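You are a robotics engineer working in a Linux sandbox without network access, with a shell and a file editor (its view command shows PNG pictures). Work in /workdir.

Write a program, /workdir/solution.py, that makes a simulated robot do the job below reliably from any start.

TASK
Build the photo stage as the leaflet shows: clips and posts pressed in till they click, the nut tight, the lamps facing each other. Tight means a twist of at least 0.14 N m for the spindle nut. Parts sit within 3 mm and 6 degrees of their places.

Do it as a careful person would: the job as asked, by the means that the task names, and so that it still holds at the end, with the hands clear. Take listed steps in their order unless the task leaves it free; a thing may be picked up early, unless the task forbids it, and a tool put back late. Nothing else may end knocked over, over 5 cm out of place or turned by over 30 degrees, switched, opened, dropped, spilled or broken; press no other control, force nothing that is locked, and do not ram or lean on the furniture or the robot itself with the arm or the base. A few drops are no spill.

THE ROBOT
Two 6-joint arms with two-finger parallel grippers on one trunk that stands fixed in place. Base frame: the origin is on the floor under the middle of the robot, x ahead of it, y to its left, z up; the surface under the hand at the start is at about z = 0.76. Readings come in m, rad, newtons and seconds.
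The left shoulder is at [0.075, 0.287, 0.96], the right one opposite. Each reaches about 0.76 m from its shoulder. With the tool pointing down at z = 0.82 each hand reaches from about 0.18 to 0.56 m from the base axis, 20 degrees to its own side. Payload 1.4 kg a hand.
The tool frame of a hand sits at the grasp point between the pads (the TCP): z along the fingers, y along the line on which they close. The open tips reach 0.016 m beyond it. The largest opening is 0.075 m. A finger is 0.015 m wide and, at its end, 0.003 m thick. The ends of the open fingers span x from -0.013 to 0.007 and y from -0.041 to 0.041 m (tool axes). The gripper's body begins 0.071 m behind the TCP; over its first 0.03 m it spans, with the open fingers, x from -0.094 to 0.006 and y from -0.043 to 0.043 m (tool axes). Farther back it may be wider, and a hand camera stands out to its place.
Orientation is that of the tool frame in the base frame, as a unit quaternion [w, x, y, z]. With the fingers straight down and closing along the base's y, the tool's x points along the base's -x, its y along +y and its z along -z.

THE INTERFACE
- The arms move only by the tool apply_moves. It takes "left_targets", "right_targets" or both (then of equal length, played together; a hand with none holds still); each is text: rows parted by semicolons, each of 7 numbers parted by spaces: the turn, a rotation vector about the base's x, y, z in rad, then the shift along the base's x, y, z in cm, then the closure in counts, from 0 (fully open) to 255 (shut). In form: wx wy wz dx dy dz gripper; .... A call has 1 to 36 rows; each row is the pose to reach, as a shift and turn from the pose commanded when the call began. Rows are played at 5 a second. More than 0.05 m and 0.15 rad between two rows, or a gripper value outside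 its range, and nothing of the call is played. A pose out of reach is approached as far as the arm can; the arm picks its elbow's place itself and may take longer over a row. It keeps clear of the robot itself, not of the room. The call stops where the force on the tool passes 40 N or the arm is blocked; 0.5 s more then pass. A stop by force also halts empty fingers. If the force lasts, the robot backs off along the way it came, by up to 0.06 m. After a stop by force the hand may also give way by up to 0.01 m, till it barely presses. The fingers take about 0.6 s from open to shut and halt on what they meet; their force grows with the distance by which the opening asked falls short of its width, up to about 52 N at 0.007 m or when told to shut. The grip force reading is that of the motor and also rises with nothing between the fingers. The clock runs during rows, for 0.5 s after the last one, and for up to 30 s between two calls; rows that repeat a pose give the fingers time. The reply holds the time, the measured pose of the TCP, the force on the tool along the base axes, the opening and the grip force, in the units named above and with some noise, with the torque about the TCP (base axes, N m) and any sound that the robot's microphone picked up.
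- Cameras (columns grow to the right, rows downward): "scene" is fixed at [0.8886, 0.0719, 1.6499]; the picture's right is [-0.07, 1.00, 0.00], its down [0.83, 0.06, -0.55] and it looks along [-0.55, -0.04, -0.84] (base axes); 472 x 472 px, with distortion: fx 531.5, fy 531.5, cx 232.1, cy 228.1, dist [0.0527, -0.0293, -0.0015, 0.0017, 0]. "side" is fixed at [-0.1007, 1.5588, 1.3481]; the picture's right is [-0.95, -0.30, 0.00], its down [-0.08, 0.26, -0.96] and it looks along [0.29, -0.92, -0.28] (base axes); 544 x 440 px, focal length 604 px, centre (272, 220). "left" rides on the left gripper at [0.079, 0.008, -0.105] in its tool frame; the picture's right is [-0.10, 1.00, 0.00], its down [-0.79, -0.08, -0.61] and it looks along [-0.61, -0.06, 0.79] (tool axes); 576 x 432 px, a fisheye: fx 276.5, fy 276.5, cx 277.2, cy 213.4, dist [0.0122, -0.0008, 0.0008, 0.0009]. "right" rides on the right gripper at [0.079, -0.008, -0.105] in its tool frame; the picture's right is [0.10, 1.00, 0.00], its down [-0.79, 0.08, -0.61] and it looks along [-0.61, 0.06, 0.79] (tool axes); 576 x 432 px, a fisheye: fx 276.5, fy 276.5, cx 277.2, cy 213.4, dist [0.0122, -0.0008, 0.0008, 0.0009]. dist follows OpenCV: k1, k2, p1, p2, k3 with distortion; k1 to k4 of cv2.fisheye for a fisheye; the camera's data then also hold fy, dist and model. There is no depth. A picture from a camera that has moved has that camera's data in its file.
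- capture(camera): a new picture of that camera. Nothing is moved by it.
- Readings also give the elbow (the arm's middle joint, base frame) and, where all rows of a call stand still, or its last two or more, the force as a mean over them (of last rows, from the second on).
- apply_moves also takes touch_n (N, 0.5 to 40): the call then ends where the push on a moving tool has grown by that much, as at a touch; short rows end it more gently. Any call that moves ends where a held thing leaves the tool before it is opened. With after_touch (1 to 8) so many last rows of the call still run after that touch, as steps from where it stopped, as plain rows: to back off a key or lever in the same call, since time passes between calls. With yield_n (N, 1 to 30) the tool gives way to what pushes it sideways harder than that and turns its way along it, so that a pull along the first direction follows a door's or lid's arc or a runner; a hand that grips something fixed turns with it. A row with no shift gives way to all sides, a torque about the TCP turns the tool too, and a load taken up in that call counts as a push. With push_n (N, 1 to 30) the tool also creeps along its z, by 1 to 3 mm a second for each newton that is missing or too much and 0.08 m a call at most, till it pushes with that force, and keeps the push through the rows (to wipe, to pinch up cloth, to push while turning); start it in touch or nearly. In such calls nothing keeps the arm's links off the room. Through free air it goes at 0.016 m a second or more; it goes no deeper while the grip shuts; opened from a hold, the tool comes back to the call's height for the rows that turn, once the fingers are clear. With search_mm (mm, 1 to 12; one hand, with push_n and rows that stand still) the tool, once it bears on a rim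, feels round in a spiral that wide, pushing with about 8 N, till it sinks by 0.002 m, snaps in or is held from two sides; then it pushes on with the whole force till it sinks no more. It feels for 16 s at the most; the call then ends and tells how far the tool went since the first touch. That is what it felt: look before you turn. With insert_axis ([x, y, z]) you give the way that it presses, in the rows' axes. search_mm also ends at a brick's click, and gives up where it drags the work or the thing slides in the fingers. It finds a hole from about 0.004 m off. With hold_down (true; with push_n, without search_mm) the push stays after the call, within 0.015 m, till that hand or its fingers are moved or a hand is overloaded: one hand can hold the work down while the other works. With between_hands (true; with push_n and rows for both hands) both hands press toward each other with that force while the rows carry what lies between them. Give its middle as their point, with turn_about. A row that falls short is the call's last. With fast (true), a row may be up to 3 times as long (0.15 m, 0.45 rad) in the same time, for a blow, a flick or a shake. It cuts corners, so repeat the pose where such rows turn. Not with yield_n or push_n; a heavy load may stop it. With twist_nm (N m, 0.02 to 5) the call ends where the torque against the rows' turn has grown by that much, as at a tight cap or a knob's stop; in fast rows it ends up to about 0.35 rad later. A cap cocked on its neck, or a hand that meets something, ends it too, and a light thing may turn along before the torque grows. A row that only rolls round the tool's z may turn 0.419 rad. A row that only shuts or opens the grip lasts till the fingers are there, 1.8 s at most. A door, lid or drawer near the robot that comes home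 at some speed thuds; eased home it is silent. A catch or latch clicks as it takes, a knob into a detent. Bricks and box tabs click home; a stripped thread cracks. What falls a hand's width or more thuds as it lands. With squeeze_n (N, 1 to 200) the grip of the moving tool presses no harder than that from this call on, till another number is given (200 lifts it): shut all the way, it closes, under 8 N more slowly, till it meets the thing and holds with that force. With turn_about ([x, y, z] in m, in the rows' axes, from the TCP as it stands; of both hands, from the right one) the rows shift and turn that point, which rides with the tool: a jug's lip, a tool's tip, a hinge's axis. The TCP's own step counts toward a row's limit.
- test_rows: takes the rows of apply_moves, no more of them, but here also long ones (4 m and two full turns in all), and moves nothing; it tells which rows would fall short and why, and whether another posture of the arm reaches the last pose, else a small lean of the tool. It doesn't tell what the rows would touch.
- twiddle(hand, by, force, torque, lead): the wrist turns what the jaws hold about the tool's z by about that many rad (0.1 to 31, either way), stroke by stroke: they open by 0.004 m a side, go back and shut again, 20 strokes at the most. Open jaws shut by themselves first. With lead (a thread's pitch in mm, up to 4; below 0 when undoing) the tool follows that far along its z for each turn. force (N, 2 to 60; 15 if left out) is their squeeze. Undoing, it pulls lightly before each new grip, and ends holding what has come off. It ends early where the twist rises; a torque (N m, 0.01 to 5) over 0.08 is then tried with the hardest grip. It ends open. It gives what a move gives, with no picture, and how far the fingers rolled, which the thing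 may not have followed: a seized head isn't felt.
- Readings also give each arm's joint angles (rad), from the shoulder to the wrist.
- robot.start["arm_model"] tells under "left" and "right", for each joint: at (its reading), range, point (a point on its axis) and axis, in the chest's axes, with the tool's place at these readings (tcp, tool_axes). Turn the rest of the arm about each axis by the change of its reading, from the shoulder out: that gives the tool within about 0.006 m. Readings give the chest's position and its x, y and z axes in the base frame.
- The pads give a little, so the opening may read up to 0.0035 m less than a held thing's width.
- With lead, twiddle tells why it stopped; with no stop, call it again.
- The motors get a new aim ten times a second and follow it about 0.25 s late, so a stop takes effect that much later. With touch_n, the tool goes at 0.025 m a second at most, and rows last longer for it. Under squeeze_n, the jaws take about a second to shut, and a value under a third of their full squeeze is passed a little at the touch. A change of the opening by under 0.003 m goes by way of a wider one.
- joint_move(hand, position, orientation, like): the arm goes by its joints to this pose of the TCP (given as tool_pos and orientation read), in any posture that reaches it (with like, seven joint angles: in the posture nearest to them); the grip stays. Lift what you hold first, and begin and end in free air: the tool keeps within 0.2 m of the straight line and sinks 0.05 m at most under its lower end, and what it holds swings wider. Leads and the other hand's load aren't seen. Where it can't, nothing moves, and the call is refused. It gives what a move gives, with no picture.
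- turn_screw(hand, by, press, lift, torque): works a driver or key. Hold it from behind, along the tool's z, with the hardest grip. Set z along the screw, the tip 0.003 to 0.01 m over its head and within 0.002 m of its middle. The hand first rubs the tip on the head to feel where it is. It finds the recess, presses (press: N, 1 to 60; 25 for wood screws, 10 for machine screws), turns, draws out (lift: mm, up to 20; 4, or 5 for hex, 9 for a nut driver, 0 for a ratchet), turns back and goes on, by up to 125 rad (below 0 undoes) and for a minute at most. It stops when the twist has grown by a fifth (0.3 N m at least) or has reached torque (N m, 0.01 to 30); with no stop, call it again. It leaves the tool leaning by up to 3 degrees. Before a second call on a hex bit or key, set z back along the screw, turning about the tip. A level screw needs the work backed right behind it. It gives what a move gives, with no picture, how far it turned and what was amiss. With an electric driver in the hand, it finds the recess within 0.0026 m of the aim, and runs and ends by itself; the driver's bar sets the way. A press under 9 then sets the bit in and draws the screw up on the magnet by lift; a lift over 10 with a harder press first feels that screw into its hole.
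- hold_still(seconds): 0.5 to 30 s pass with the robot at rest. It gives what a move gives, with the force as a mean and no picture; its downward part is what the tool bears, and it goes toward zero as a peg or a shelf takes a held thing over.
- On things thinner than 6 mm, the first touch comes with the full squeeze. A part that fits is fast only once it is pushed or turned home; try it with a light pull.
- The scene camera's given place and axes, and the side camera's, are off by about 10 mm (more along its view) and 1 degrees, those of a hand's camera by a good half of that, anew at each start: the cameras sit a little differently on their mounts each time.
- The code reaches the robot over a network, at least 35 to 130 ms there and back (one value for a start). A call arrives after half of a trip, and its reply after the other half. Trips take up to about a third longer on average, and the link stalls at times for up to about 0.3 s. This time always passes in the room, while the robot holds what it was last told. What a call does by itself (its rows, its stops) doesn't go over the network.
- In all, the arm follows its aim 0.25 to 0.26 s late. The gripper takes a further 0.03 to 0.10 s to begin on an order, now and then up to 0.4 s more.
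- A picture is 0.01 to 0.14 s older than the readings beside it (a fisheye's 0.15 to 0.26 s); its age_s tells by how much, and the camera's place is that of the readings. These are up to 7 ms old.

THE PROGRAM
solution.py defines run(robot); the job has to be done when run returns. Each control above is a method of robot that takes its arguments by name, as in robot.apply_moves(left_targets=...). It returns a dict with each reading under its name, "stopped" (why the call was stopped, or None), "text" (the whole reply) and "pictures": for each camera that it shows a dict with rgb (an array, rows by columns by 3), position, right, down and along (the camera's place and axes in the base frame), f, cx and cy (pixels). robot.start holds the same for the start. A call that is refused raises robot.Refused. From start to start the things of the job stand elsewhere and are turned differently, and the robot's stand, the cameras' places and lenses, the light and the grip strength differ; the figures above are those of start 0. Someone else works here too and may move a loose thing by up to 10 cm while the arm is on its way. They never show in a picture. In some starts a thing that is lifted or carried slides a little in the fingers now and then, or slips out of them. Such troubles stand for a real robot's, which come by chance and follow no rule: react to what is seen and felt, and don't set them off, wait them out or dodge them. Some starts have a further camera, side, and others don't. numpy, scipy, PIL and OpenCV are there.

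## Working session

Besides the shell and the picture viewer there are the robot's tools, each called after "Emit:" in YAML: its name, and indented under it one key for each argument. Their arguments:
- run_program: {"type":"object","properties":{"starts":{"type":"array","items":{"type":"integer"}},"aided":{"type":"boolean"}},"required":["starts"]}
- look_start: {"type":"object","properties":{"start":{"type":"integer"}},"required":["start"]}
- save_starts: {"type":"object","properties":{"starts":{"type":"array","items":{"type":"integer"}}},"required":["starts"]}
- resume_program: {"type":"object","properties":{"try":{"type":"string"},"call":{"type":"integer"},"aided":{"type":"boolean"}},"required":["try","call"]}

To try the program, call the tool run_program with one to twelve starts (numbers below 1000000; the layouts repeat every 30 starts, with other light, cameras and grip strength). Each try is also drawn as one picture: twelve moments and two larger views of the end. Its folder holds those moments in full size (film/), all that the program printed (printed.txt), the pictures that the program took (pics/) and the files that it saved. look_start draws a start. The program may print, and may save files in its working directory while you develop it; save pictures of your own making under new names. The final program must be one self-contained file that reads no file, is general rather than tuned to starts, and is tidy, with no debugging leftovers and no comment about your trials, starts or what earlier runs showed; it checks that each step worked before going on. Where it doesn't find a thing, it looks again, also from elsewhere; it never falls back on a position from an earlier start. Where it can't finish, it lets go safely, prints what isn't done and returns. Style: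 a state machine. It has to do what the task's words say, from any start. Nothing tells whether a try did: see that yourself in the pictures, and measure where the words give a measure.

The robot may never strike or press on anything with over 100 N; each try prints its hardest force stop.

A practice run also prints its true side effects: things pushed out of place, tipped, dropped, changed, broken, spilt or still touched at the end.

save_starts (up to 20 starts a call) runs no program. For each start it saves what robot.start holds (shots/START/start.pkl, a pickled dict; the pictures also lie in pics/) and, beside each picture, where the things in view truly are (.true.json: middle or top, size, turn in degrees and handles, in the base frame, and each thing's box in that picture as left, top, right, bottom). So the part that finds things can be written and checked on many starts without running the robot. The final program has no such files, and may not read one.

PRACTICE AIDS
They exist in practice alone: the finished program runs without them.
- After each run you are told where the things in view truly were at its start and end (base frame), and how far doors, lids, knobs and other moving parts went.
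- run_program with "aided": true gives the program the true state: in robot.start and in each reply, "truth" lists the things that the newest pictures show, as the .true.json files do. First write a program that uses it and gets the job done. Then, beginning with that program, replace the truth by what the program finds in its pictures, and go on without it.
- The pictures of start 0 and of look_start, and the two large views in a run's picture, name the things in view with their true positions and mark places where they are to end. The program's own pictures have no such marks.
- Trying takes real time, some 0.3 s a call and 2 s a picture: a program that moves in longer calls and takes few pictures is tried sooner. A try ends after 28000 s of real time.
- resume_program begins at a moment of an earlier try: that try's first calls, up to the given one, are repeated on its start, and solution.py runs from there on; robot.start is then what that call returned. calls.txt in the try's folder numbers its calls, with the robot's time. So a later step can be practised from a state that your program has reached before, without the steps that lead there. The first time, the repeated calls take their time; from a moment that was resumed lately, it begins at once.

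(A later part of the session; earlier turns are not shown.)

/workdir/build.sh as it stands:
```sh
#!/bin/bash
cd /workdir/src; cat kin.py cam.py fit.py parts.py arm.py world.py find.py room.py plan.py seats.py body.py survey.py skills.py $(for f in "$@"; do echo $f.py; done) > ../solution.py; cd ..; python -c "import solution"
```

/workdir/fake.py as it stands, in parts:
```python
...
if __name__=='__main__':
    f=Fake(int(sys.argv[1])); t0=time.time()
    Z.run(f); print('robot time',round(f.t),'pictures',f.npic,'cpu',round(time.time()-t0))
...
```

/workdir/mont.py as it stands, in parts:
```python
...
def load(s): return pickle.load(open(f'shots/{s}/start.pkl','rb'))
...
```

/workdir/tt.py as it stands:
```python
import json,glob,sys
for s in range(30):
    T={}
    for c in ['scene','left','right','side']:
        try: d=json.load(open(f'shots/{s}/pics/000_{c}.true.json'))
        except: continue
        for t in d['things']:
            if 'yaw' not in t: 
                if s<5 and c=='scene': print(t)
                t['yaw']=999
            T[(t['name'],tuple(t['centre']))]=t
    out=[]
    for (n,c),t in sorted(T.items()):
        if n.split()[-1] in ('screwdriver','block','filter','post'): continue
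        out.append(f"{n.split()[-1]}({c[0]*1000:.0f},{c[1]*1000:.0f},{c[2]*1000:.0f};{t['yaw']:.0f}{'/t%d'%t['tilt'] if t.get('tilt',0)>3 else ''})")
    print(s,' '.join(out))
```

```bash
cd /workdir; cat src/skills.py src/rec.py src/e5.py; cat lg.py dev.py mont.py
```

```text
# ---------------------------------------------------------------- handling parts

GRIP_FORCE = 40
SLIDE = np.diag(np.r_[np.radians([0.7, 4, 0.7]), 0.003, 0.0003, 0.003] ** 2)


class Lost(Trouble):
    """A part is not where it was thought to be."""


class Handler(Surveyor):
    """Takes parts, passes them on, puts them down and fits them into their seats."""

    def __init__(self, robot):
        super().__init__(robot)
        self.grasp = None

    def observe(self, view, thing, least=0.5):
        """Takes in a thing from a picture, if it shows there near where it is thought to be."""
        match = self.world.match(view, thing)
        if match.quality < least or match.count < 20:
            return False
        self.world.believe(view, thing, match)
        return True

    def holding(self, hand):
        return self.grasp.width - 0.005 < self.arms[hand].width < self.grasp.width + 0.004 and self.arms[hand].width > 0.001

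    def check_hold(self, thing):
        hand = thing.parent
        if not self.holding(hand):
            self.world.put(thing, None, self.world.pose(thing), spread(30, 30, 50, 50))
            thing.found = False
            self.arms[hand].open_to(OPENING)
            raise Lost('the %s is not in the %s hand' % (thing.name, hand))

    def close_on(self, thing, hand, grasp):
        """Shuts the fingers, which square the part up and centre it, and notes it as held."""
        world = self.world
        T = inv(world.tool(hand)) @ world.pose(thing)
        self.arms[hand].shut(GRIP_FORCE)
        self.grasp = grasp
        if not self.holding(hand):
            return False
        R = rot(np.cross(T[:3, :3] @ grasp.T[:3, 1], [0, 1, 0])) @ T[:3, :3]
        T = pose(R, apply(T, grasp.point) * [1, 0, 1] - R @ grasp.point)
        cov = np.diag(np.r_[np.radians([1, 2, 1]), 0.0012, 0.0004, 0.0012] ** 2)
        world.put(thing, hand, T, about(cov, -R @ grasp.point))
        return True

    def present_grasp(self, thing):
        return Grasp(inv(thing.T), self.grasp.point, self.grasp.width, flat=self.grasp.flat)

    def reach(self, hand, T, within=0.0018):
        for _ in range(4):
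            self.glide(hand, T, 0.008)
            if np.linalg.norm(self.miss(hand, T, (0, 0, 0.008))[3:]) < within:
                break

    def touch_down(self, hand, T):
        """Lowers a hand to T, where it or its load is to meet what lies under it."""
        for beyond in (0.002, 0.005):
            self.glide(hand, shifted(T, -beyond * UP), 0.006)
            if self.miss(hand, T, (0, 0, 0.012))[5] > -0.0008:
                break

    def take(self, thing, option):
        """Picks a part up; tells whether it was where it was thought to be."""
        world, hand, grasp, arm = self.world, option.hand, option.grasp, self.arms[option.hand]
        turn = inv(world.pose(thing)) @ option.pose
        grasp = Grasp(turn @ grasp.T, apply(turn, grasp.point), grasp.width, flat=grasp.flat)
        planned = world.pose(thing) @ grasp.T
        self.make_room(hand, [self.joints_for(hand, planned)])
        self.travel_to(hand, shifted(planned, LIFT * UP), OPENING)
        self.inspect(self.look(hand), thing)
        T = world.pose(thing) @ grasp.T
        if thing.kind.round:
            T = self.nearest_turn(world.pose(thing), grasp.T, planned) @ grasp.T
        if gap(T, planned)[0] > 0.006 or gap(T, planned)[1] > 0.1:
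            return False
        arm.open_to(grasp.opening)
        self.reach(hand, shifted(T, 0.006 * UP) if grasp.flat else T)
        if grasp.flat:
            self.touch_down(hand, T)
        if not self.close_on(thing, hand, grasp):
            arm.open_to(grasp.opening + 0.004)
            self.lift(hand, LIFT)
            world.loosen(thing, spread(3, 15, 8, 1))
            raise Trouble('the fingers did not close on the %s' % thing.name)
        self.lift(hand, LIFT)
        self.check_hold(thing)
        return True

    @staticmethod
    def nearest_turn(P, G, T):
        """The pose P of a round part, turned about its axis so that the grasp G is nearest to the tool pose T."""
        M = (inv(P) @ T @ inv(G))[:3, :3]
        return P @ pose(rz(np.arctan2(M[1, 0] - M[0, 1], M[0, 0] + M[1, 1])))

    def look_at_load(self, thing, view):
        """Takes in a held part, which may have slid in the fingers."""
        self.check_hold(thing)
        self.world.loosen(thing, about(SLIDE, -thing.T[:3, :3] @ self.grasp.point))
        if not self.observe(view, thing):
            self.world.loosen(thing, about(9 * SLIDE, -thing.T[:3, :3] @ self.grasp.point))
            self.observe(view, thing, 0.6)

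    def let_go(self, thing, parent, T, cov, rise=LIFT):
        hand = thing.parent
        self.arms[hand].ease()
        self.arms[hand].open_to(self.grasp.opening)
        self.world.put(thing, parent, T, cov)
        self.lift(hand, rise)

    def put_down(self, thing, P):
        world, hand = self.world, thing.parent
        self.make_room(hand, [self.joints_for(hand, P @ inv(thing.T))])
        self.travel_to(hand, shifted(P, 0.025 * UP) @ inv(thing.T))
        self.look_at_load(thing, self.look(hand))
        self.reach(hand, shifted(P, 0.007 * UP) @ inv(thing.T), 0.003)
        self.touch_down(hand, P @ inv(thing.T))
        self.let_go(thing, None, pose(P[:3, :3], np.r_[world.pose(thing)[:2, 3], P[2, 3]]), spread(0.5, 3, 2, 0.5))

    def hand_over(self, thing, option):
        world, giver, taker, grasp = self.world, thing.parent, option.hand, option.grasp
        self.travel_to(giver, option.pose @ inv(thing.T))
        self.look_at_load(thing, self.look(giver))
        for distance in (0.045, 0.018):
            T = backed(world.pose(thing) @ grasp.T, distance)
            if distance > 0.03:
                self.travel_to(taker, T, grasp.opening, polite=False)
            else:
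                self.reach(taker, T)
            if not self.observe(self.look(taker), thing, 0.4) and distance < 0.03:
                self.glide(taker, backed(T, 0.04))
                raise Trouble('the %s hand does not see the %s' % (taker, thing.name))
        T, given = world.pose(thing) @ grasp.T, self.grasp
        self.reach(taker, T, 0.0015)
        if not self.close_on(thing, taker, grasp):
            self.grasp = given
            self.arms[taker].open_to(grasp.opening)
            self.glide(taker, backed(T, 0.05))
            raise Trouble('the %s hand did not get the %s' % (taker, thing.name))
        self.arms[giver].open_to(given.opening)
        self.glide(giver, backed(world.tool(giver), 0.04))
        self.check_hold(thing)

    def watch(self, hand, point, thing):
        """Brings a camera to see a point under a held part from another side than the holder's camera does."""
        world, holder = self.world, OTHER[hand]
        room, own = Room(world, hand), unit(world.camera(holder)[:3, 3] - point)
        marks = np.concatenate([apply(world.pose(thing), thing.kind.skin[::len(thing.kind.skin) // 20 + 1]),
                                point + np.random.default_rng(0).normal(0, 0.004, (12, 3)) * [1, 1, 0]])
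        hiding = [(finger_solids(round(self.arms[holder].width * 1000)), world.tool(holder))]
        hiding += [(t.solids, world.pose(t)) for t in world.things if t.found and t is not thing]
        views = []
        for q, T in viewpoints(world, hand, point + 0.01 * UP, 0.14, 0.32, 900, (-0.3, 1.1), 0.5):
            eye = (T @ MOUNTS[hand])[:3, 3]
            way, far = unit(eye - point), np.linalg.norm(eye - point)
            views.append((6 * far + abs(way @ own) + way[2] + 0.1 * np.abs(q - self.arms[hand].q).sum(), q, eye))
        best = None
        for cost, q, eye in sorted(views, key=lambda view: view[0])[:150]:
            if best and cost > best[0]:
                break
            rays, far = unit(marks - eye), np.linalg.norm(marks - eye, axis=1)
            hidden = cast(hiding, eye, rays)[0] < far - 0.012
            along = np.clip(rays @ (room.other[:, :3] - eye).T, 0, far[:, None])
            aside = np.linalg.norm(eye + along[..., None] * rays[:, None] - room.other[:, :3], axis=-1)
            cost += 3 * np.mean(hidden | (aside < room.other[:, 3]).any(1))
            if (not best or cost < best[0]) and room.clearance(q, OPENING, far=0.04) > 0.035:
                best = cost, q
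        if best:
            self.travel(hand, best[1], OPENING, polite=False)
        return best is not None

    def insert(self, thing, host, seat, step, others=()):
        """Lines a held part up with its seat by two cameras, and lowers it until it has entered."""
        world, hand = self.world, thing.parent

        def tool_at(height):
            return world.pose(host) @ shifted(seat, height * UP) @ inv(thing.T)

        def hover():
            q = self.joints_for(hand, tool_at(step.entry))
            q[1] += step.hover / jacobian(hand, q)[5, 1]
            return q

        def sight(hands):
            for h in hands:
                view = self.look(h)
                if h == hand:
                    self.look_at_load(thing, view)
                else:
                    self.observe(view, thing)
                self.sight_stage(view, [host] + list(others))

        self.make_room(hand, [hover(), self.joints_for(hand, tool_at(0))])
        self.travel_to(hand, shifted(world.rough_tool(hand, hover()), 0.008 * UP))
        self.arms[hand].ease()
        sight([hand])
        self.travel(hand, hover(), but=world.things, polite=False)
        watched = self.watch(OTHER[hand], (world.pose(host) @ seat)[:3, 3] + step.entry * UP, thing)
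        self.line_up(hand, tool_at(step.entry), thing.T[:3, 3], 0.001, not thing.kind.round)
        rng = np.random.default_rng(0)
        for attempt in range(8):
            if attempt % 2 == 0:
                sight([hand, OTHER[hand]] if watched else [hand])
            aside = rng.normal(0, 0.0001 * attempt, 3) * [1, 1, 0]
            self.line_up(hand, shifted(tool_at(step.entry), aside), thing.T[:3, 3], 0.0004, not thing.kind.round)
            self.dip(hand, self.height(thing, host, seat) - step.entry + 0.005, thing.T[:3, 3])
            for force, wiggle in ((2, 1.5), (4, 3)):
                if self.height(thing, host, seat) > step.entry - 0.004:
                    self.push(hand, thing.T[:3, 3], force, 0.003, wiggle, 12)
            self.check_hold(thing)
            if self.height(thing, host, seat) < step.entry - 0.004 or step.fix == 'screw':
                return watched
            self.arms[hand].ease()
            self.dip(hand, -0.012, thing.T[:3, 3])
        raise Trouble('the %s does not enter its seat' % step.title)

    def height(self, thing, host, seat):
        """How far a part is above its seat."""
        return (inv(self.world.pose(host) @ seat) @ self.world.pose(thing))[2, 3]

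    def slide_home(self, thing, host, seat, step):
        hand, stuck = thing.parent, 0
        while stuck < 3:
            before = self.height(thing, host, seat)
            self.push(hand, thing.T[:3, 3], 2 + 2 * stuck, np.clip(before + 0.002, 0.002, 0.012), 1.5 * stuck, 6 + 3 * stuck)
            after = self.height(thing, host, seat)
            if after < 0.0015 and before - after < 0.002:
                return True
            stuck += before - after < 0.0015
        return False

    def press_home(self, thing):
        """Presses a held part harder and harder until it clicks."""
        hand = thing.parent
        arm = self.arms[hand]
        for force in (8, 12, 16, 20, 24, 28):
            if 'click' in arm.heard:
                break
            self.push(hand, thing.T[:3, 3], force, 0.001, 1.0, 7)
        return 'click' in arm.heard


# ---- dev only
import pickle,time,traceback
class Rec:
    def __init__(s,robot):
        s.r=robot; s.start=robot.start; s.Refused=robot.Refused; s.log=[]; s.n=0; s.t0=time.time()
    def __getattr__(s,name):
        f=getattr(s.r,name)
        def call(**kw):
            try: r=f(**kw)
            except s.Refused as e:
                print('REFUSED',name,e); raise
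            s.n+=1
            k={a:b for a,b in r.items() if a!='pictures'}
            k['pictures']={c:{a:b for a,b in p.items() if a!='rgb'} for c,p in r.get('pictures',{}).items()}
            s.log.append(dict(n=s.n,name=name,kw=kw,reply=k))
            if r.get('stopped') or any('reach' in a for a in r): print(s.n,'STOP',r.get('stopped'),[a for a in r if 'reach' in a])
            return r
        return call
    def note(s,**kw): s.log.append(dict(n=s.n,name='note',**kw))
    def save(s): pickle.dump(s.log,open('log.pkl','wb')); print('calls',s.n,'wall',round(time.time()-s.t0))
_send=Arm.send
def send(self,aims,grip=None,**o):
    q0=self.q; r=_send(self,aims,grip,**o)
    if isinstance(self.robot,Rec): self.robot.note(kind='send',hand=self.hand,q0=q0,q=self.q,aim=self.aim,rows=len(aims),width=self.width,f=self.reply[self.hand+'_wrist_force'],t=self.reply[self.hand+'_ft_torque'])
    return r
Arm.send=send
_look=Body.look
def look(self,hand,tag=None):
    v=_look(self,hand); w=self.world
    if isinstance(self.robot,Rec):
        v.n=self.robot.n
        self.robot.note(kind='look',hand=hand,tag=tag or getattr(self,'tag',None),cam=w.camera(hand),tools={h:w.tool(h) for h in HANDS},
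          arms={h:{k:x for k,x in a.__dict__.items() if k not in('robot','reply')} for h,a in self.arms.items()},errors=copy.deepcopy(w.errors),P=w.P.astype(np.float32),
          things=[(t.name,t.found,t.parent if not isinstance(t.parent,Thing) else w.things.index(t.parent),t.T.copy(),w.pose(t)) for t in w.things])
    return v
Body.look=look
KIND={'bearing ring':'ring','white platter':'platter','spindle nut':'nut','red plinth':'plinth','lamp post':'post','yellow card clip':'clip','lamp head':'lamp','orange filter':'orange','blue filter':'blue','green backdrop':'backdrop'}
def trace(cls,name,after=None):
    f=getattr(cls,name)
    def g(self,*a,**k):
        r=f(self,*a,**k)
        if isinstance(self.robot,Rec):
            th=getattr(self,'cur',None); x=None
            if th: x=offset(self.world.pose(th[0]),self.world.pose(th[1])@th[2])
            self.robot.note(kind='do',what=name,args=[v if isinstance(v,(int,float,str,np.ndarray)) else getattr(v,'name',None) for v in a],result=r if isinstance(r,(bool,float,np.bool_,type(None))) else None,off=x,tag=getattr(self,'tag',None))
        return r
    setattr(cls,name,g)
_match=World.match
def match(self,view,thing,*a,**k):
    before=self.pose(thing); m=_match(self,view,thing,*a,**k); r=self.arms['left'].robot
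    if isinstance(r,Rec): r.note(kind='match',view=getattr(view,'n',None),hand=view.hand,thing=thing.name,idx=self.things.index(thing),quality=m.quality,count=m.count,T=m.T,before=before,cam=self.camera(view.hand),info=m.info)
    return m
World.match=match
class X(Handler):
    def inspect(self,view,thing):
        self.world.loosen(thing,spread(.3,3,2,.3))
        if not self.observe(view,thing): print('not seen',thing.name)
    def sight_stage(self,view,things):
        for t in [self.base]+[t for t in things if t is not self.base]: self.observe(view,t)
for n in 'line_up dip push glide travel close_on let_go observe watch slide_home press_home'.split(): trace(X,n)
def work(robot):
    S=X(robot); w=S.world
    for h in HANDS: S.arms[h].anchor()
    for h in HANDS: S.tag='mount'; S.calibrate_mount(h)
    S.park('right')
    for h in HANDS:
        S.tag='cal'; S.calibrate(h); S.park(h)
    T={}
    for e in [robot.start]+[l['reply'] for l in robot.log if 'reply' in l]:
        for t in e.get('truth') or []: T[(t['name'],tuple(np.round(t['centre'],2)))]=t
    b=[t for t in T.values() if t['name']=='stage base'][0]
    S.review()
    TB=pose(rz(np.radians(b['yaw']+90)),b['centre'][:2]+[BASE_TOP]); G=w.pose(S.base)@inv(TB)
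    robot.note(kind='G',G=G)
    w.put(S.board,None,G@TB@pose(None,[-.06,0,-.022]),spread(.1,.3,1,.3))
    for t in T.values():
        if t['name'] in KIND:
            n=KIND[t['name']]; k=min(t['tilt'],10)
            w.put(w.add(n),None,G@pose(rz(np.radians(t['yaw']+{'orange':90,'blue':90}.get(n,0))),t['centre'][:2]+[t['foot_top_z'][0]+.004*(k>4)]),spread(.3+k,2,1.5,.5+k*.2))
    steps=leaflet_steps()
    which={(442,100):(0,1,2,3),(442,0):(0,1,2),(442,150):(5,9,11,4,8),(492,50):(7,6,12),(442,50):(7,6,12,4,8),(492,150):(5,9,11,2)}[tuple(int(round(v*1000)) for v in b['centre'][:2])]
    for st in [steps[i] for i in which]:
        host=st.host.thing if st.host else S.base; goal=w.pose(host)@st.seat; S.tag=st.title
        th=st.thing=min([t for t in w.things if t.name==st.name and t.parent is None],key=lambda t:np.linalg.norm(t.T[:3,3]-goal[:3,3])); S.cur=None
        allowed=(lambda o:o.grasp.T[2,2]<-.99 and o.hand=='left') if st.name=='nut' else None
        try:
            for i in range(8):
                p=Planner(w,th,S.board).plan(w.pose(host)@st.seat,st.entry+st.hover+.01,S.present_grasp(th) if th.parent else None,allowed)
                if not th.parent:
                    print(st.title,'take',p.take.hand,round(np.degrees(np.arccos(-p.take.grasp.T[2,2]))),p.way,S.take(th,p.take),S.arms[p.take.hand].width); continue
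                if p.way=='board': S.put_down(th,p.then.pose); continue
                if p.way=='air': S.hand_over(th,p.then); continue
                seat=inv(w.pose(host))@p.then.pose; h=th.parent; a=S.arms[h]; S.cur=(th,host,seat); a.heard=''
                others=[t for t in w.things if t.parent is S.base and t.name in {'nut':['platter'],'plinth':['platter'],'platter':['ring'],'backdrop':['clip']}.get(st.name,[])]
                watched=S.insert(th,host,seat,st,others); n0=robot.n
                if st.name=='nut':
                    S.push(h,th.T[:3,3],4,.002,1,8); a.ease(); print('nut on',robot.n,S.height(th,host,seat)); S.look(OTHER[h]); z0=w.tool(h)[2,3]
                    for k in range(12):
                        r=robot.twiddle(hand=h,by=6.3,lead=1.25,torque=.2); a.sure=False; a.read(r); print(k,round(w.tool(h)[2,3]-z0,4),r['text'][-260:] if k<2 or r['stopped'] else '')
                        if k%2==0: S.look(OTHER[h])
                        if r['stopped']: break
                    robot.apply_moves(**{h+'_targets':'0 0 0 0 0 0 100;0 0 0 0 0 0 100;0 0 0 0 0 1 100;0 0 0 0 0 3 100'}); a.grip=100; a.read(robot.hold_still(seconds=.5)); w.put(th,host,st.seat,spread(.5,1,.3,3))
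                else:
                    home=S.slide_home(th,host,seat,st); click=st.fix=='click' and S.press_home(th); a.ease()
                    print(' in',n0,home,click,round(S.height(th,host,seat),4))
                    S.let_go(th,host,st.seat if th.kind.round else seat,spread(1,2,1,1.5))
                for hh in HANDS: S.observe(S.look(hh),th)
                print(' off',(offset(th.T,st.seat if th.kind.round else seat)*1000).round(1))
                w.put(th,host,th.T if st.name=='lamp' else st.seat,spread(.4,.5,.2,.3)); break
        except Trouble as e:
            print(st.title,'trouble',e)
            if th.parent in HANDS: return
def run(robot):
    robot=Rec(robot)
    try: work(robot)
    except Exception: traceback.print_exc(file=__import__('sys').stdout)
    robot.save()
from dev import *
def getlog(run):
    L=pickle.load(open(f'/workdir/runs/{run}/log.pkl','rb'))
    return L
def looks(run,L=None):
    L=L or getlog(run);out=[]
    caps={e['n']:e for e in L if e['name']=='capture'}
    files=sorted(f for f in glob.glob(f'/workdir/runs/{run}/pics/*.png') if not os.path.basename(f).startswith('000'))
    files.sort(key=lambda f:int(os.path.basename(f).split('_')[0]))
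    for e,f in zip([e for e in L if e.get('kind')=='look'],files):
        p=dict(caps[e['n']]['reply']['pictures'][e['hand']]);p['rgb']=cv2.imread(f)[...,::-1].copy();e['view']=View(p);e['view'].hand=e['hand'];e['file']=f;e['truth']=caps[e['n']]['reply'].get('truth');out.append(e)
    return out
import pickle,sys,os,json,glob
for f in os.environ.get('PARTS','kin cam fit parts arm world find room plan seats body survey skills').split():
    exec(open(f'/workdir/src/{f}.py').read())
from scipy.optimize import least_squares
from mont import mont,load
np.set_printoptions(precision=4,suppress=True,linewidth=170)
def draw(view,line,T,sc=3,box=None,gam=0.7,pad=25):
    uv,n=line.at(T); d,s=find_edges(line,T,2)
    if box is None:
        lo=np.maximum(uv.min(0)-pad,0).astype(int); hi=np.minimum(uv.max(0)+pad,[view.w,view.h]).astype(int)
    else: lo=np.array(box[:2]);hi=lo+box[2:]
    im=(((view.rgb[lo[1]:hi[1],lo[0]:hi[0]]/255.)**gam)*255).astype(np.uint8)
    im=cv2.resize(im,None,fx=sc,fy=sc,interpolation=cv2.INTER_CUBIC)
    for p,dd,ss in zip(uv,d,s):
        c=(0,255,0) if ss>0.02 and abs(dd)<1 else (255,0,255)
        q=((p-lo+.5)*sc-.5)
        cv2.circle(im,tuple((q*16).astype(int)),16,c,-1,cv2.LINE_AA,4)
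    return im
def save(name,ims,cols=4,w=480,h=360):
    cv2.imwrite(f'/workdir/v/{name}.png',mont([(t,np.ascontiguousarray(i)) for t,i in ims],cols,w,h)[...,::-1])
def paramfit(make,p,obs,sig,cov=None,iters=4,verbose=True):
    """obs: list of [view,cam,T,others]; poses refined in place"""
    p=np.array(p,float);p0=p.copy();sig=np.array(sig,float)*np.ones(len(p));cov=spread(1,1,2,2) if cov is None else cov
    for it in range(iters):
        H=np.diag(1/sig**2);g=(p0-p)/sig**2;S=make(p);Q=[]
        Sp=[make(p+np.eye(len(p))[a]*1e-3) for a in range(len(p))]
        for o in obs:
            v,cam,T,others=o[:4]
            m=fit(v,cam,S,o[4] if len(o)>4 else T,cov,others,start=T,search=False)
            if m.line is None: continue
            o[2]=T=m.T;L=m.line;Q.append(m.quality)
            L=Outline(v,cam,S,T,others,limit=1500)
            eye=apply(inv(T),cam[:3,3]);step=2.5*max(np.linalg.norm(eye-S[0].middle),.06)/v.f[0]
            allP=lambda S:np.concatenate([l[0] for s in S for l in s.lines(eye,step)])
            A=allP(S);idx=np.array([np.abs(A-q).sum(1).argmin() for q in L.P])
            uv,n=L.at(T);d,s=find_edges(L,T,3 if it<2 else 2)
            Jp=[]
            for a in range(len(p)):
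                B=allP(Sp[a])
                Jp.append(((v.project(apply(T,B[idx]),cam)-uv)*n).sum(1)/1e-3 if len(B)==len(A) else np.zeros(len(idx)))
            Jp=np.array(Jp).T;Jx=np.einsum('ni,nia->na',n,L.slopes(T))
            w=L.weight*np.minimum(s/.08,1)/(1+(d/(1.5 if it<2 else .7))**2)**2/.35**2
            Hxx=(Jx*w[:,None]).T@Jx+np.linalg.inv(cov);Hpx=(Jp*w[:,None]).T@Jx;K=Hpx@np.linalg.inv(Hxx)
            H+=(Jp*w[:,None]).T@Jp-K@Hpx.T;g+=Jp.T@(w*d)-K@(Jx.T@(w*d))
        p+=np.linalg.solve(H,g)
    if verbose: print('p',p.round(2),'\nsd',np.sqrt(np.diag(np.linalg.inv(H))).round(2),'q',np.round(Q,2))
    return p
def nominal(h):
    s=SIDE[h]; u,_,vt=np.linalg.svd(np.array([[-.0975*s,.9952,0],[-.7868,-.0770*s,-.6123],[-.6093,-.0597*s,.7907]]).T)
    return pose(u@vt,[0.079,0.0077*s,-0.1046])
import pickle,sys,cv2,numpy as np
def load(s): return pickle.load(open(f'shots/{s}/start.pkl','rb'))
def mont(ims,cols,w,h):
    rows=(len(ims)+cols-1)//cols
    M=np.zeros((rows*h,cols*w,3),np.uint8)
    for i,(t,im) in enumerate(ims):
        sc=min(w/im.shape[1],h/im.shape[0])
        im=cv2.resize(im,None,fx=sc,fy=sc,interpolation=cv2.INTER_AREA if sc<1 else cv2.INTER_CUBIC)[:h,:w]
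        r,c=divmod(i,cols)
        M[r*h:r*h+im.shape[0],c*w:c*w+im.shape[1]]=im
        cv2.putText(M,str(t),(c*w+4,r*h+18),0,0.6,(255,255,0),2)
    return M
if __name__=='__main__':
  for k in range(0,20,12):
    ims=[(s,load(s)['pictures']['scene']['rgb']) for s in range(k,min(k+12,20))]
    cv2.imwrite(f'v/scene{k}.png',mont(ims,4,480,480)[...,::-1])
  for s in range(20):
    d=load(s); print(s,{k:(v['rgb'].shape,np.round(v['position'],2),v['f'],v.get('model')) for k,v in d['pictures'].items()})
```

```bash
cd /workdir; export OMP_NUM_THREADS=1; sed -i "s/^    f=Fake(int(sys.argv\[1\])); t0=time.time()/    Z.World.check_mount=lambda s,v:True\n    f=Fake(int(sys.argv[1])); t0=time.time()/" fake.py; ./build.sh rec e5; (timeout 550 python fake.py 2 > /tmp/f2.txt 2>&1 &) ; timeout 550 python fake.py 12 > /tmp/f12.txt 2>&1; sleep 5; cat /tmp/f2.txt /tmp/f12.txt
```

```text
right clip trouble the clip or its place is out of reach
left clip trouble the clip or its place is out of reach
backdrop take left 56 seat True 0.002456862745098038
 in 81 True False -0.0001
 off [ 4.1  0.9  0.1  0.  -0.1 -0. ]
calls 91 wall 38
robot time 167 pictures 22 cpu 38
bearing ring 252.8; platter 261.2; spindle nut 181.4; plinth 347.6; left post 288.8; right post 121.0; left clip 238.4; right clip 128.7; left lamp 173.6; right lamp 229.5; orange filter 356.3; blue filter 139.5; backdrop 0.0; 
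```

```bash
cd /workdir; sleep 20; cat /tmp/f2.txt; python tt.py 2>/dev/null | head -80; cat p1.py
```

```text
bearing ring take left 2 seat True 0.05088823529411764
 in 85 True False 0.0001
 off [-1.4 -0.2  0.   0.1  0.1 -0. ]
platter take left 2 seat True 0.034833333333333334
 in 118 True False -0.0
 off [-6.9 10.2  0.5 -0.   0.  -0.1]
spindle nut take left 2 seat True 0.0251
nut on 152 -0.0001559015020549115
155 STOP twist []
0 0.0001 
 off [ 2.6  0.6 -0.1 -0.   0.2 -1.1]
plinth take left 2 seat True 0.0529470588235294
 in 199 True False 0.0001
 off [ 1.1  3.3 -0.  -0.   0.1  0. ]
calls 208 wall 62
robot time 326 pictures 40 cpu 62
bearing ring 0.0; platter 0.0; spindle nut 0.0; plinth 0.0; left post 288.8; right post 121.0; left clip 299.3; right clip 193.6; left lamp 121.2; right lamp 204.7; orange filter 358.3; blue filter 141.0; backdrop 302.7; 0 ring(605,264,769;-75/t9) backdrop(487,343,826;0) board(432,50,771;-90) head(381,-253,784;-119) head(405,-118,784;-174) plinth(308,-23,782;135) nut(279,100,772;-102) base(492,50,795;-90) platter(302,281,774;22) clip(616,-99,777;-46) clip(642,-239,777;12)
1 ring(561,360,771;-34) backdrop(487,443,826;0) board(432,150,771;-90) head(263,-41,783;124/t10) head(329,-149,784;89) plinth(266,88,782;24/t12) nut(263,151,770;-98/t18) base(492,150,795;-90) platter(291,374,774;-166) clip(544,-136,788;-90) clip(585,-102,783;-172)
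2 ring(473,334,771;-141) backdrop(437,393,826;0) board(382,100,771;-90) head(257,-192,784;128) head(314,168,784;138) plinth(290,-82,782;170) nut(325,-5,772;110) base(442,100,795;-90) platter(298,310,774;171) clip(494,-186,788;-90) clip(584,-133,777;-76)
{'name': 'calliper slide', 'centre': [0.531, 0.499, 0.764], 'moves': 'slides', 'axis': [0.0, -1.0, -0.02], 'now': -0.0, 'shut_open': [0.0, 0.1]}
3 ring(622,173,765;-3) slide(531,499,764;999) backdrop(487,293,826;0) head(293,-185,784;70) head(472,-393,778;58) plinth(256,-8,780;157/t8) nut(248,-90,766;63) base(492,0,795;-90) calliper(519,452,763;-90) platter(387,205,774;-90) clip(601,-163,777;85) clip(605,-52,777;-73)
{'name': 'calliper slide', 'centre': [0.531, 0.499, 0.764], 'moves': 'slides', 'axis': [0.0, -1.0, -0.02], 'now': -0.0, 'shut_open': [0.0, 0.1]}
4 ring(619,210,765;-13) slide(531,499,764;999) backdrop(487,293,826;0) head(345,-191,784;-4) head(453,-332,782;80/t12) plinth(261,78,781;40/t10) nut(355,47,772;83) base(506,-10,795;-70) calliper(519,452,763;-90) platter(387,205,774;-90) clip(586,-214,783;-2) clip(630,-206,777;61)
5 ring(436,215,771;-14) backdrop(437,343,826;0) board(382,50,771;-90) head(229,-244,784;-4) head(292,18,784;128) plinth(317,-120,782;-25) nut(265,159,772;-118) base(442,50,795;-90) platter(252,305,774;-168) clip(463,-90,776;-55/t90) clip(586,-93,777;1)
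6 ring(531,278,771;71) backdrop(437,393,826;0) head(278,-158,784;-160) head(414,-324,778;22) handle(544,-385,771;1) plinth(224,107,782;-73) nut(284,455,766;-164) base(442,100,795;-90) platter(261,246,774;-24) clip(552,-145,777;1) clip(558,-74,777;-15)
7 ring(570,188,765;-75) backdrop(437,293,826;0) board(382,0,771;-90) head(300,-74,784;27) head(323,-366,778;-144) plinth(243,-331,781;119/t10) nut(236,-132,772;124) base(442,0,795;-90) platter(260,246,774;-24) clip(572,-271,777;4) clip(589,-124,777;162)
8 ring(571,370,771;-35) backdrop(487,493,826;0) board(432,200,771;-90) head(253,224,781;160/t8) head(280,45,784;-169) plinth(367,11,782;-64) nut(275,-25,772;-83) base(492,200,795;-90) platter(309,398,774;153) clip(606,-52,771;89/t92) clip(638,-1,777;26)
9 ring(525,361,771;87) backdrop(437,443,826;0) board(382,150,771;-90) head(296,-5,784;25) head(356,-169,784;-57) plate(591,162,768;-92) plinth(234,156,782;107) nut(228,55,772;-72) base(442,150,795;-90) platter(242,380,774;12) clip(534,-29,783;-68) clip(603,140,780;-171/t76)
10 ring(510,384,771;-123) backdrop(437,443,826;0) board(382,150,771;-90) head(225,-121,784;-3) head(307,74,784;-174) plate(591,162,768;-92) plinth(208,254,780;0/t9) nut(230,74,772;-19) base(442,150,795;-90) platter(347,360,774;-173) clip(538,-1,783;-171) clip(579,42,777;161)
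11 ring(509,334,771;-95) backdrop(487,393,826;0) board(432,100,771;-90) head(327,-80,784;-123) head(454,-278,778;-118) handle(594,-385,771;1) plinth(274,121,782;-119) nut(348,54,772;-47) base(492,100,795;-90) platter(401,302,774;-177) clip(607,-15,777;53) clip(609,-94,777;-3)
12 ring(578,282,771;45) backdrop(487,343,826;0) board(432,50,771;-90) head(299,112,784;-105) head(437,-264,784;-131) plinth(276,-229,782;-126) nut(346,-62,772;-151) base(492,50,795;-90) platter(328,260,774;-98) clip(587,-199,783;-55) clip(590,-130,783;45)
13 ring(412,225,771;-50) backdrop(387,343,826;0) board(332,50,771;-90) head(217,-161,784;-66) head(238,-288,781;-178/t9) plinth(253,-69,782;141) nut(226,23,772;-25) base(392,50,795;-90) platter(204,285,774;174) clip(512,-177,777;94) clip(528,-215,770;-63/t90)
14 ring(513,271,771;126) backdrop(437,343,826;0) board(382,50,771;-90) head(246,-226,784;-13) head(260,-74,784;2) plinth(206,25,780;101/t9) nut(289,65,772;91) base(442,50,795;-90) platter(252,297,774;144) clip(563,-109,777;-86) clip(586,-201,777;-176)
15 ring(567,291,768;-10/t7) backdrop(437,393,826;0) board(382,100,771;-90) head(202,118,778;1) head(236,-189,784;96) plinth(292,-22,782;-76) nut(257,-139,772;-113) base(442,100,795;-90) platter(257,256,774;-25) clip(560,-104,772;31/t90) clip(580,-158,777;-110)
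16 ring(590,415,771;123) backdrop(487,493,826;0) board(432,200,771;-90) head(258,274,782;-139/t8) head(278,13,784;157) plinth(310,176,782;-157) nut(373,77,772;-103) base(492,200,795;-90) platter(311,421,774;-162) clip(611,168,777;99) clip(638,-84,777;-113)
17 ring(619,269,765;4) backdrop(487,393,826;0) board(432,100,771;-90) head(274,75,784;-163) head(348,203,784;-19) plinth(406,-219,782;130) nut(301,-133,772;-89) base(492,100,795;-90) platter(387,305,774;-90) clip(506,-173,784;-180/t36) clip(625,-70,777;-163)
18 ring(595,219,770;-143/t12) backdrop(487,343,826;0) board(432,50,771;-90) head(251,-162,778;173) head(361,-311,778;-38) plinth(308,14,782;3) nut(312,87,772;-27) base(492,50,795;-90) platter(317,184,774;88) clip(632,-121,770;79/t90) clip(635,-222,770;-85/t90)
19 ring(508,255,771;149) backdrop(437,343,826;0) board(382,50,771;-90) head(227,-52,784;-153) head(274,-133,784;58) plinth(305,-326,776;85) nut(224,100,772;60) base(442,50,795;-90) platter(240,276,774;-164) clip(539,-126,783;-20) clip(583,-65,777;133)
20 ring(531,396,771;-172) backdrop(437,493,826;0) board(382,200,771;-90) head(235,68,784;-168) head(287,-114,784;107) plinth(229,202,782;60) nut(339,591,766;147) base(442,200,795;-90) platter(337,405,774;-90) clip(577,-9,777;126) clip(593,72,777;6)
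21 ring(564,392,771;179) backdrop(487,443,826;0) board(432,150,771;-90) head(303,-114,784;46) head(384,-68,784;-18) plinth(342,159,782;22) nut(312,236,772;141) base(492,150,795;-90) platter(387,355,774;-90) clip(602,-27,777;23) clip(609,-132,777;29)
22 ring(541,257,771;-110) backdrop(537,343,826;0) board(482,50,771;-90) head(362,-92,784;-25) head(454,-291,781;-137/t7) plinth(431,-169,782;82) nut(343,-157,772;-24) base(532,72,795;-91) calliper(569,502,763;-90) platter(353,236,774;-5) clip(657,-239,777;91) clip(666,-5,777;163)
23 ring(557,338,769;9/t9) backdrop(437,393,826;0) board(382,100,771;-90) head(203,0,781;87/t9) head(255,-188,784;-10) plinth(398,-293,776;-17) nut(254,175,772;-84) base(442,100,795;-90) platter(242,328,774;169) clip(558,-79,777;-143) clip(566,9,777;-58)
24 ring(744,109,771;-159) backdrop(764,216,826;-45) head(243,-131,784;-146) head(378,157,782;-145/t9) screw(221,-453,777;-129) plinth(475,146,782;50) screw(206,-471,777;-129) nut(310,96,766;75) base(560,6,795;-135) platter(596,288,774;-133) clip(465,-304,777;80) clip(486,-235,777;-179)
25 ring(564,425,768;36/t7) backdrop(437,493,826;0) board(382,200,771;-90) head(216,-1,783;-29/t12) head(248,-125,783;77/t16) plinth(389,-144,780;-31/t7) nut(211,206,769;3/t15) base(442,200,795;-90) platter(252,440,774;100) clip(494,-46,788;-90) clip(590,95,777;-20)
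26 ring(593,341,771;-123/t13) backdrop(487,443,826;0) board(432,150,771;-90) head(274,256,784;70) head(355,-1,784;74) plate(641,162,768;-92) plinth(257,-41,780;-85/t9) nut(254,39,766;-81) base(492,150,795;-90) platter(387,355,774;-90) clip(619,-109,777;-74) clip(631,19,772;42/t90)
27 ring(494,288,771;42) backdrop(437,343,826;0) board(382,50,771;-90) head(204,86,781;-86/t9) head(353,-118,784;-69) handle(544,-435,771;1) plinth(239,-17,782;-46) nut(380,436,766;-59) base(442,50,795;-90) platter(257,260,774;88) clip(557,-137,771;81/t92) clip(568,-211,777;-7)
28 ring(500,384,771;0) backdrop(437,443,826;0) board(382,150,771;-90) head(262,208,784;79) head(354,-243,778;94) plinth(296,-114,782;-6) nut(324,30,772;175) base(442,150,795;-90) platter(395,365,774;-95) clip(576,-64,777;51) clip(588,-12,777;-17)
29 ring(574,350,771;-14) backdrop(487,443,826;0) board(432,150,771;-90) head(281,-215,778;38) head(334,-132,784;62) plinth(280,-47,782;52) nut(287,81,772;103) base(492,150,795;-90) platter(304,298,774;117) clip(580,-100,783;-78) clip(611,-20,777;75)
"""planner on the true layouts"""
import os,time
os.environ['PARTS']='kin cam fit parts arm world find room plan seats'
from dev import *
import importlib.util
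def truth(s):
    T={}
    for c in ['scene','left','right','side']:
        try: d=json.load(open(f'/workdir/shots/{s}/pics/000_{c}.true.json'))
        except: continue
        for t in d['things']: T[(t['name'],tuple(t['centre']))]=t
    return list(T.values())
KIND={'bearing ring':'ring','white platter':'platter','spindle nut':'nut','red plinth':'plinth','lamp post':'post','yellow card clip':'clip','lamp head':'lamp','orange filter':'orange','blue filter':'blue','green backdrop':'backdrop'}
def true_pose(t,k=0):
    n=KIND[t['name']];K=KINDS[n];yaw=np.radians(t['yaw']+{'orange':90,'blue':90}.get(n,0))
    if n=='clip' and t['tilt']>60:
        r=K.rests[2 if t['foot_top_z'][1]-t['foot_top_z'][0]>.0225 else 1]
        return pose(rz(yaw),t['centre'][:2]+[t['foot_top_z'][0]])@r
    return pose(rz(yaw),t['centre'][:2]+[max(t['foot_top_z'][0],BOARD if t['tilt']>3 else 0)])
def make_world(s):
    class R: start=load(s)
    arms={h:Arm(R,h) for h in HANDS}; w=World(arms); tr=truth(s)
    b=[t for t in tr if t['name']=='stage base'][0]; base=w.add('base'); w.put(base,None,pose(rz(np.radians(b['yaw']+90)),b['centre'][:2]+[BASE_TOP]),spread(1,1,1,1))
    b=[t for t in tr if 'backdrop' in t['name']][0]; board=w.add('board'); w.put(board,None,pose(rz(np.radians(b['yaw'])),b['centre'][:2]+[BOARD])@pose(None,[-.055,-.293,0]),spread(1,1,1,1))
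    for t in tr:
        if t['name'] in KIND: w.put(w.add(KIND[t['name']]),None,true_pose(t),spread(1,1,1,1))
    return w,base,board
def lean(o): return int(round(np.degrees(np.arccos(-(o.pose@o.grasp.T)[2,2]))))
if __name__=='__main__':
  for s in eval(sys.argv[1]):
    w,base,board=make_world(s); out=[]; t0=time.time()
    for st in leaflet_steps():
        c=[t for t in w.things if t.name==st.name and t.parent is None]
        if not c: out.append(st.name+' unseen'); st.thing=w.add(st.name); w.put(st.thing,st.host.thing if st.host else base,st.seat,spread(1,1,1,1)); continue
        host=st.host.thing if st.host else base; goal=w.pose(host)@st.seat
        th=st.thing=min(c,key=lambda t:np.linalg.norm(t.T[:3,3]-goal[:3,3])); g=None; txt=''
        try:
            for i in range(6):
                p=Planner(w,th,board).plan(goal,st.entry+st.hover+.01,g)
                if g is None: txt+=f'{p.take.hand[0].upper()}{lean(p.take)}'+(f'({p.take.cost:.1f})' if p.take.cost>1.3 else '')
                if p.way=='seat': txt+=f'>{lean(p.then)}'+(f'({p.then.cost:.1f})' if p.then.cost>1.3 else ''); break
                if p.way=='board': txt+='_'; w.put(th,None,p.then.pose,spread(1,1,1,1)); g=None
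                else: txt+='~'+p.then.hand[0].upper(); g=p.then.grasp; w.put(th,p.then.hand,inv(g.T),spread(1,1,1,1))
            else: txt+=' LOOP'
        except Trouble as e: txt+=' FAIL'
        out.append(st.name[:4]+':'+txt); w.put(th,host,st.seat,spread(1,1,1,1))
    print(s,' '.join(out),'%.0fs'%(time.time()-t0),flush=True)
```

```bash
cd /workdir; export OMP_NUM_THREADS=1; python p1.py "[12,14,19,21,28]"; python - <<'E'
import pickle,numpy as np
np.set_printoptions(precision=4,suppress=True,linewidth=170)
import json
for c in ['scene','left','right','side']:
    try: d=json.load(open(f'/workdir/shots/12/pics/000_{c}.true.json'))
    except: continue
    for t in d['things']:
        if 'clip' in t['name']: print(c,t)
E
```

```text
12 ring:L10>10 plat:L2>2 nut:L2>2 plin:R26>26 post:R38>38 post:R4>4 clip:R26_L20>20 clip:R32>32 lamp:L2>2 lamp:R10>10 oran:R56>56 blue:R20>20 back:L56>56 23s
14 ring:L2>2 plat:L2>2 nut:L2>2 plin:L2>2 post:R26>26 post:R2>2 clip:R50>50 clip:R26>26 lamp:L2>2 lamp:R2>2 oran:R50>50 blue:R14>14 back:L38>38 23s
19 ring:L2>2 plat:L2>2 nut:L8>8 plin:R10>10 post:R26>26 post:R2>2 clip:R44>44 clip:R26>26 lamp:L10>10 lamp:R2>2 oran:R50>50 blue:R14>14 back:L38>38 19s
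21 ring:L10>10 plat:L2>2 nut:L2>2 plin:L2>2 post:L32>32 post:R26>26 clip:R32_L14>14 clip:R32_L20>20 lamp:L8>8 lamp:L8>8 oran:L38>38 blue:R38>38 back:L56>56 25s
28 ring:L2>2 plat:L2>2 nut:L2>2 plin:L2>2 post:L26>26 post:R4>4 clip:L38>38 clip:L38>38 lamp:L2>2 lamp:R14>14 oran:L32>32 blue:R26>26 back:L32>32 19s
scene {'name': 'yellow card clip', 'centre': [0.587, -0.199, 0.783], 'size': [0.024, 0.02, 0.034], 'yaw': -55.0, 'tilt': 0, 'foot_top_z': [0.766, 0.8], 'box': [185, 164, 193, 176]}
scene {'name': 'yellow card clip', 'centre': [0.59, -0.13, 0.783], 'size': [0.024, 0.02, 0.034], 'yaw': 45.0, 'tilt': 0, 'foot_top_z': [0.766, 0.8], 'box': [170, 175, 182, 190]}
left {'name': 'yellow card clip', 'centre': [0.587, -0.199, 0.783], 'size': [0.024, 0.02, 0.034], 'yaw': -55.0, 'tilt': 0, 'foot_top_z': [0.766, 0.8]}
left {'name': 'yellow card clip', 'centre': [0.59, -0.13, 0.783], 'size': [0.024, 0.02, 0.034], 'yaw': 45.0, 'tilt': 0, 'foot_top_z': [0.766, 0.8]}
right {'name': 'yellow card clip', 'centre': [0.587, -0.199, 0.783], 'size': [0.024, 0.02, 0.034], 'yaw': -55.0, 'tilt': 0, 'foot_top_z': [0.766, 0.8], 'box': [268, 239, 287, 261]}
right {'name': 'yellow card clip', 'centre': [0.59, -0.13, 0.783], 'size': [0.024, 0.02, 0.034], 'yaw': 45.0, 'tilt': 0, 'foot_top_z': [0.766, 0.8], 'box': [311, 240, 328, 264]}
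side {'name': 'yellow card clip', 'centre': [0.587, -0.199, 0.783], 'size': [0.024, 0.02, 0.034], 'yaw': -55.0, 'tilt': 0, 'foot_top_z': [0.766, 0.8], 'box': [378, 258, 391, 273]}
side {'name': 'yellow card clip', 'centre': [0.59, -0.13, 0.783], 'size': [0.024, 0.02, 0.034], 'yaw': 45.0, 'tilt': 0, 'foot_top_z': [0.766, 0.8], 'box': [367, 249, 377, 264]}
```

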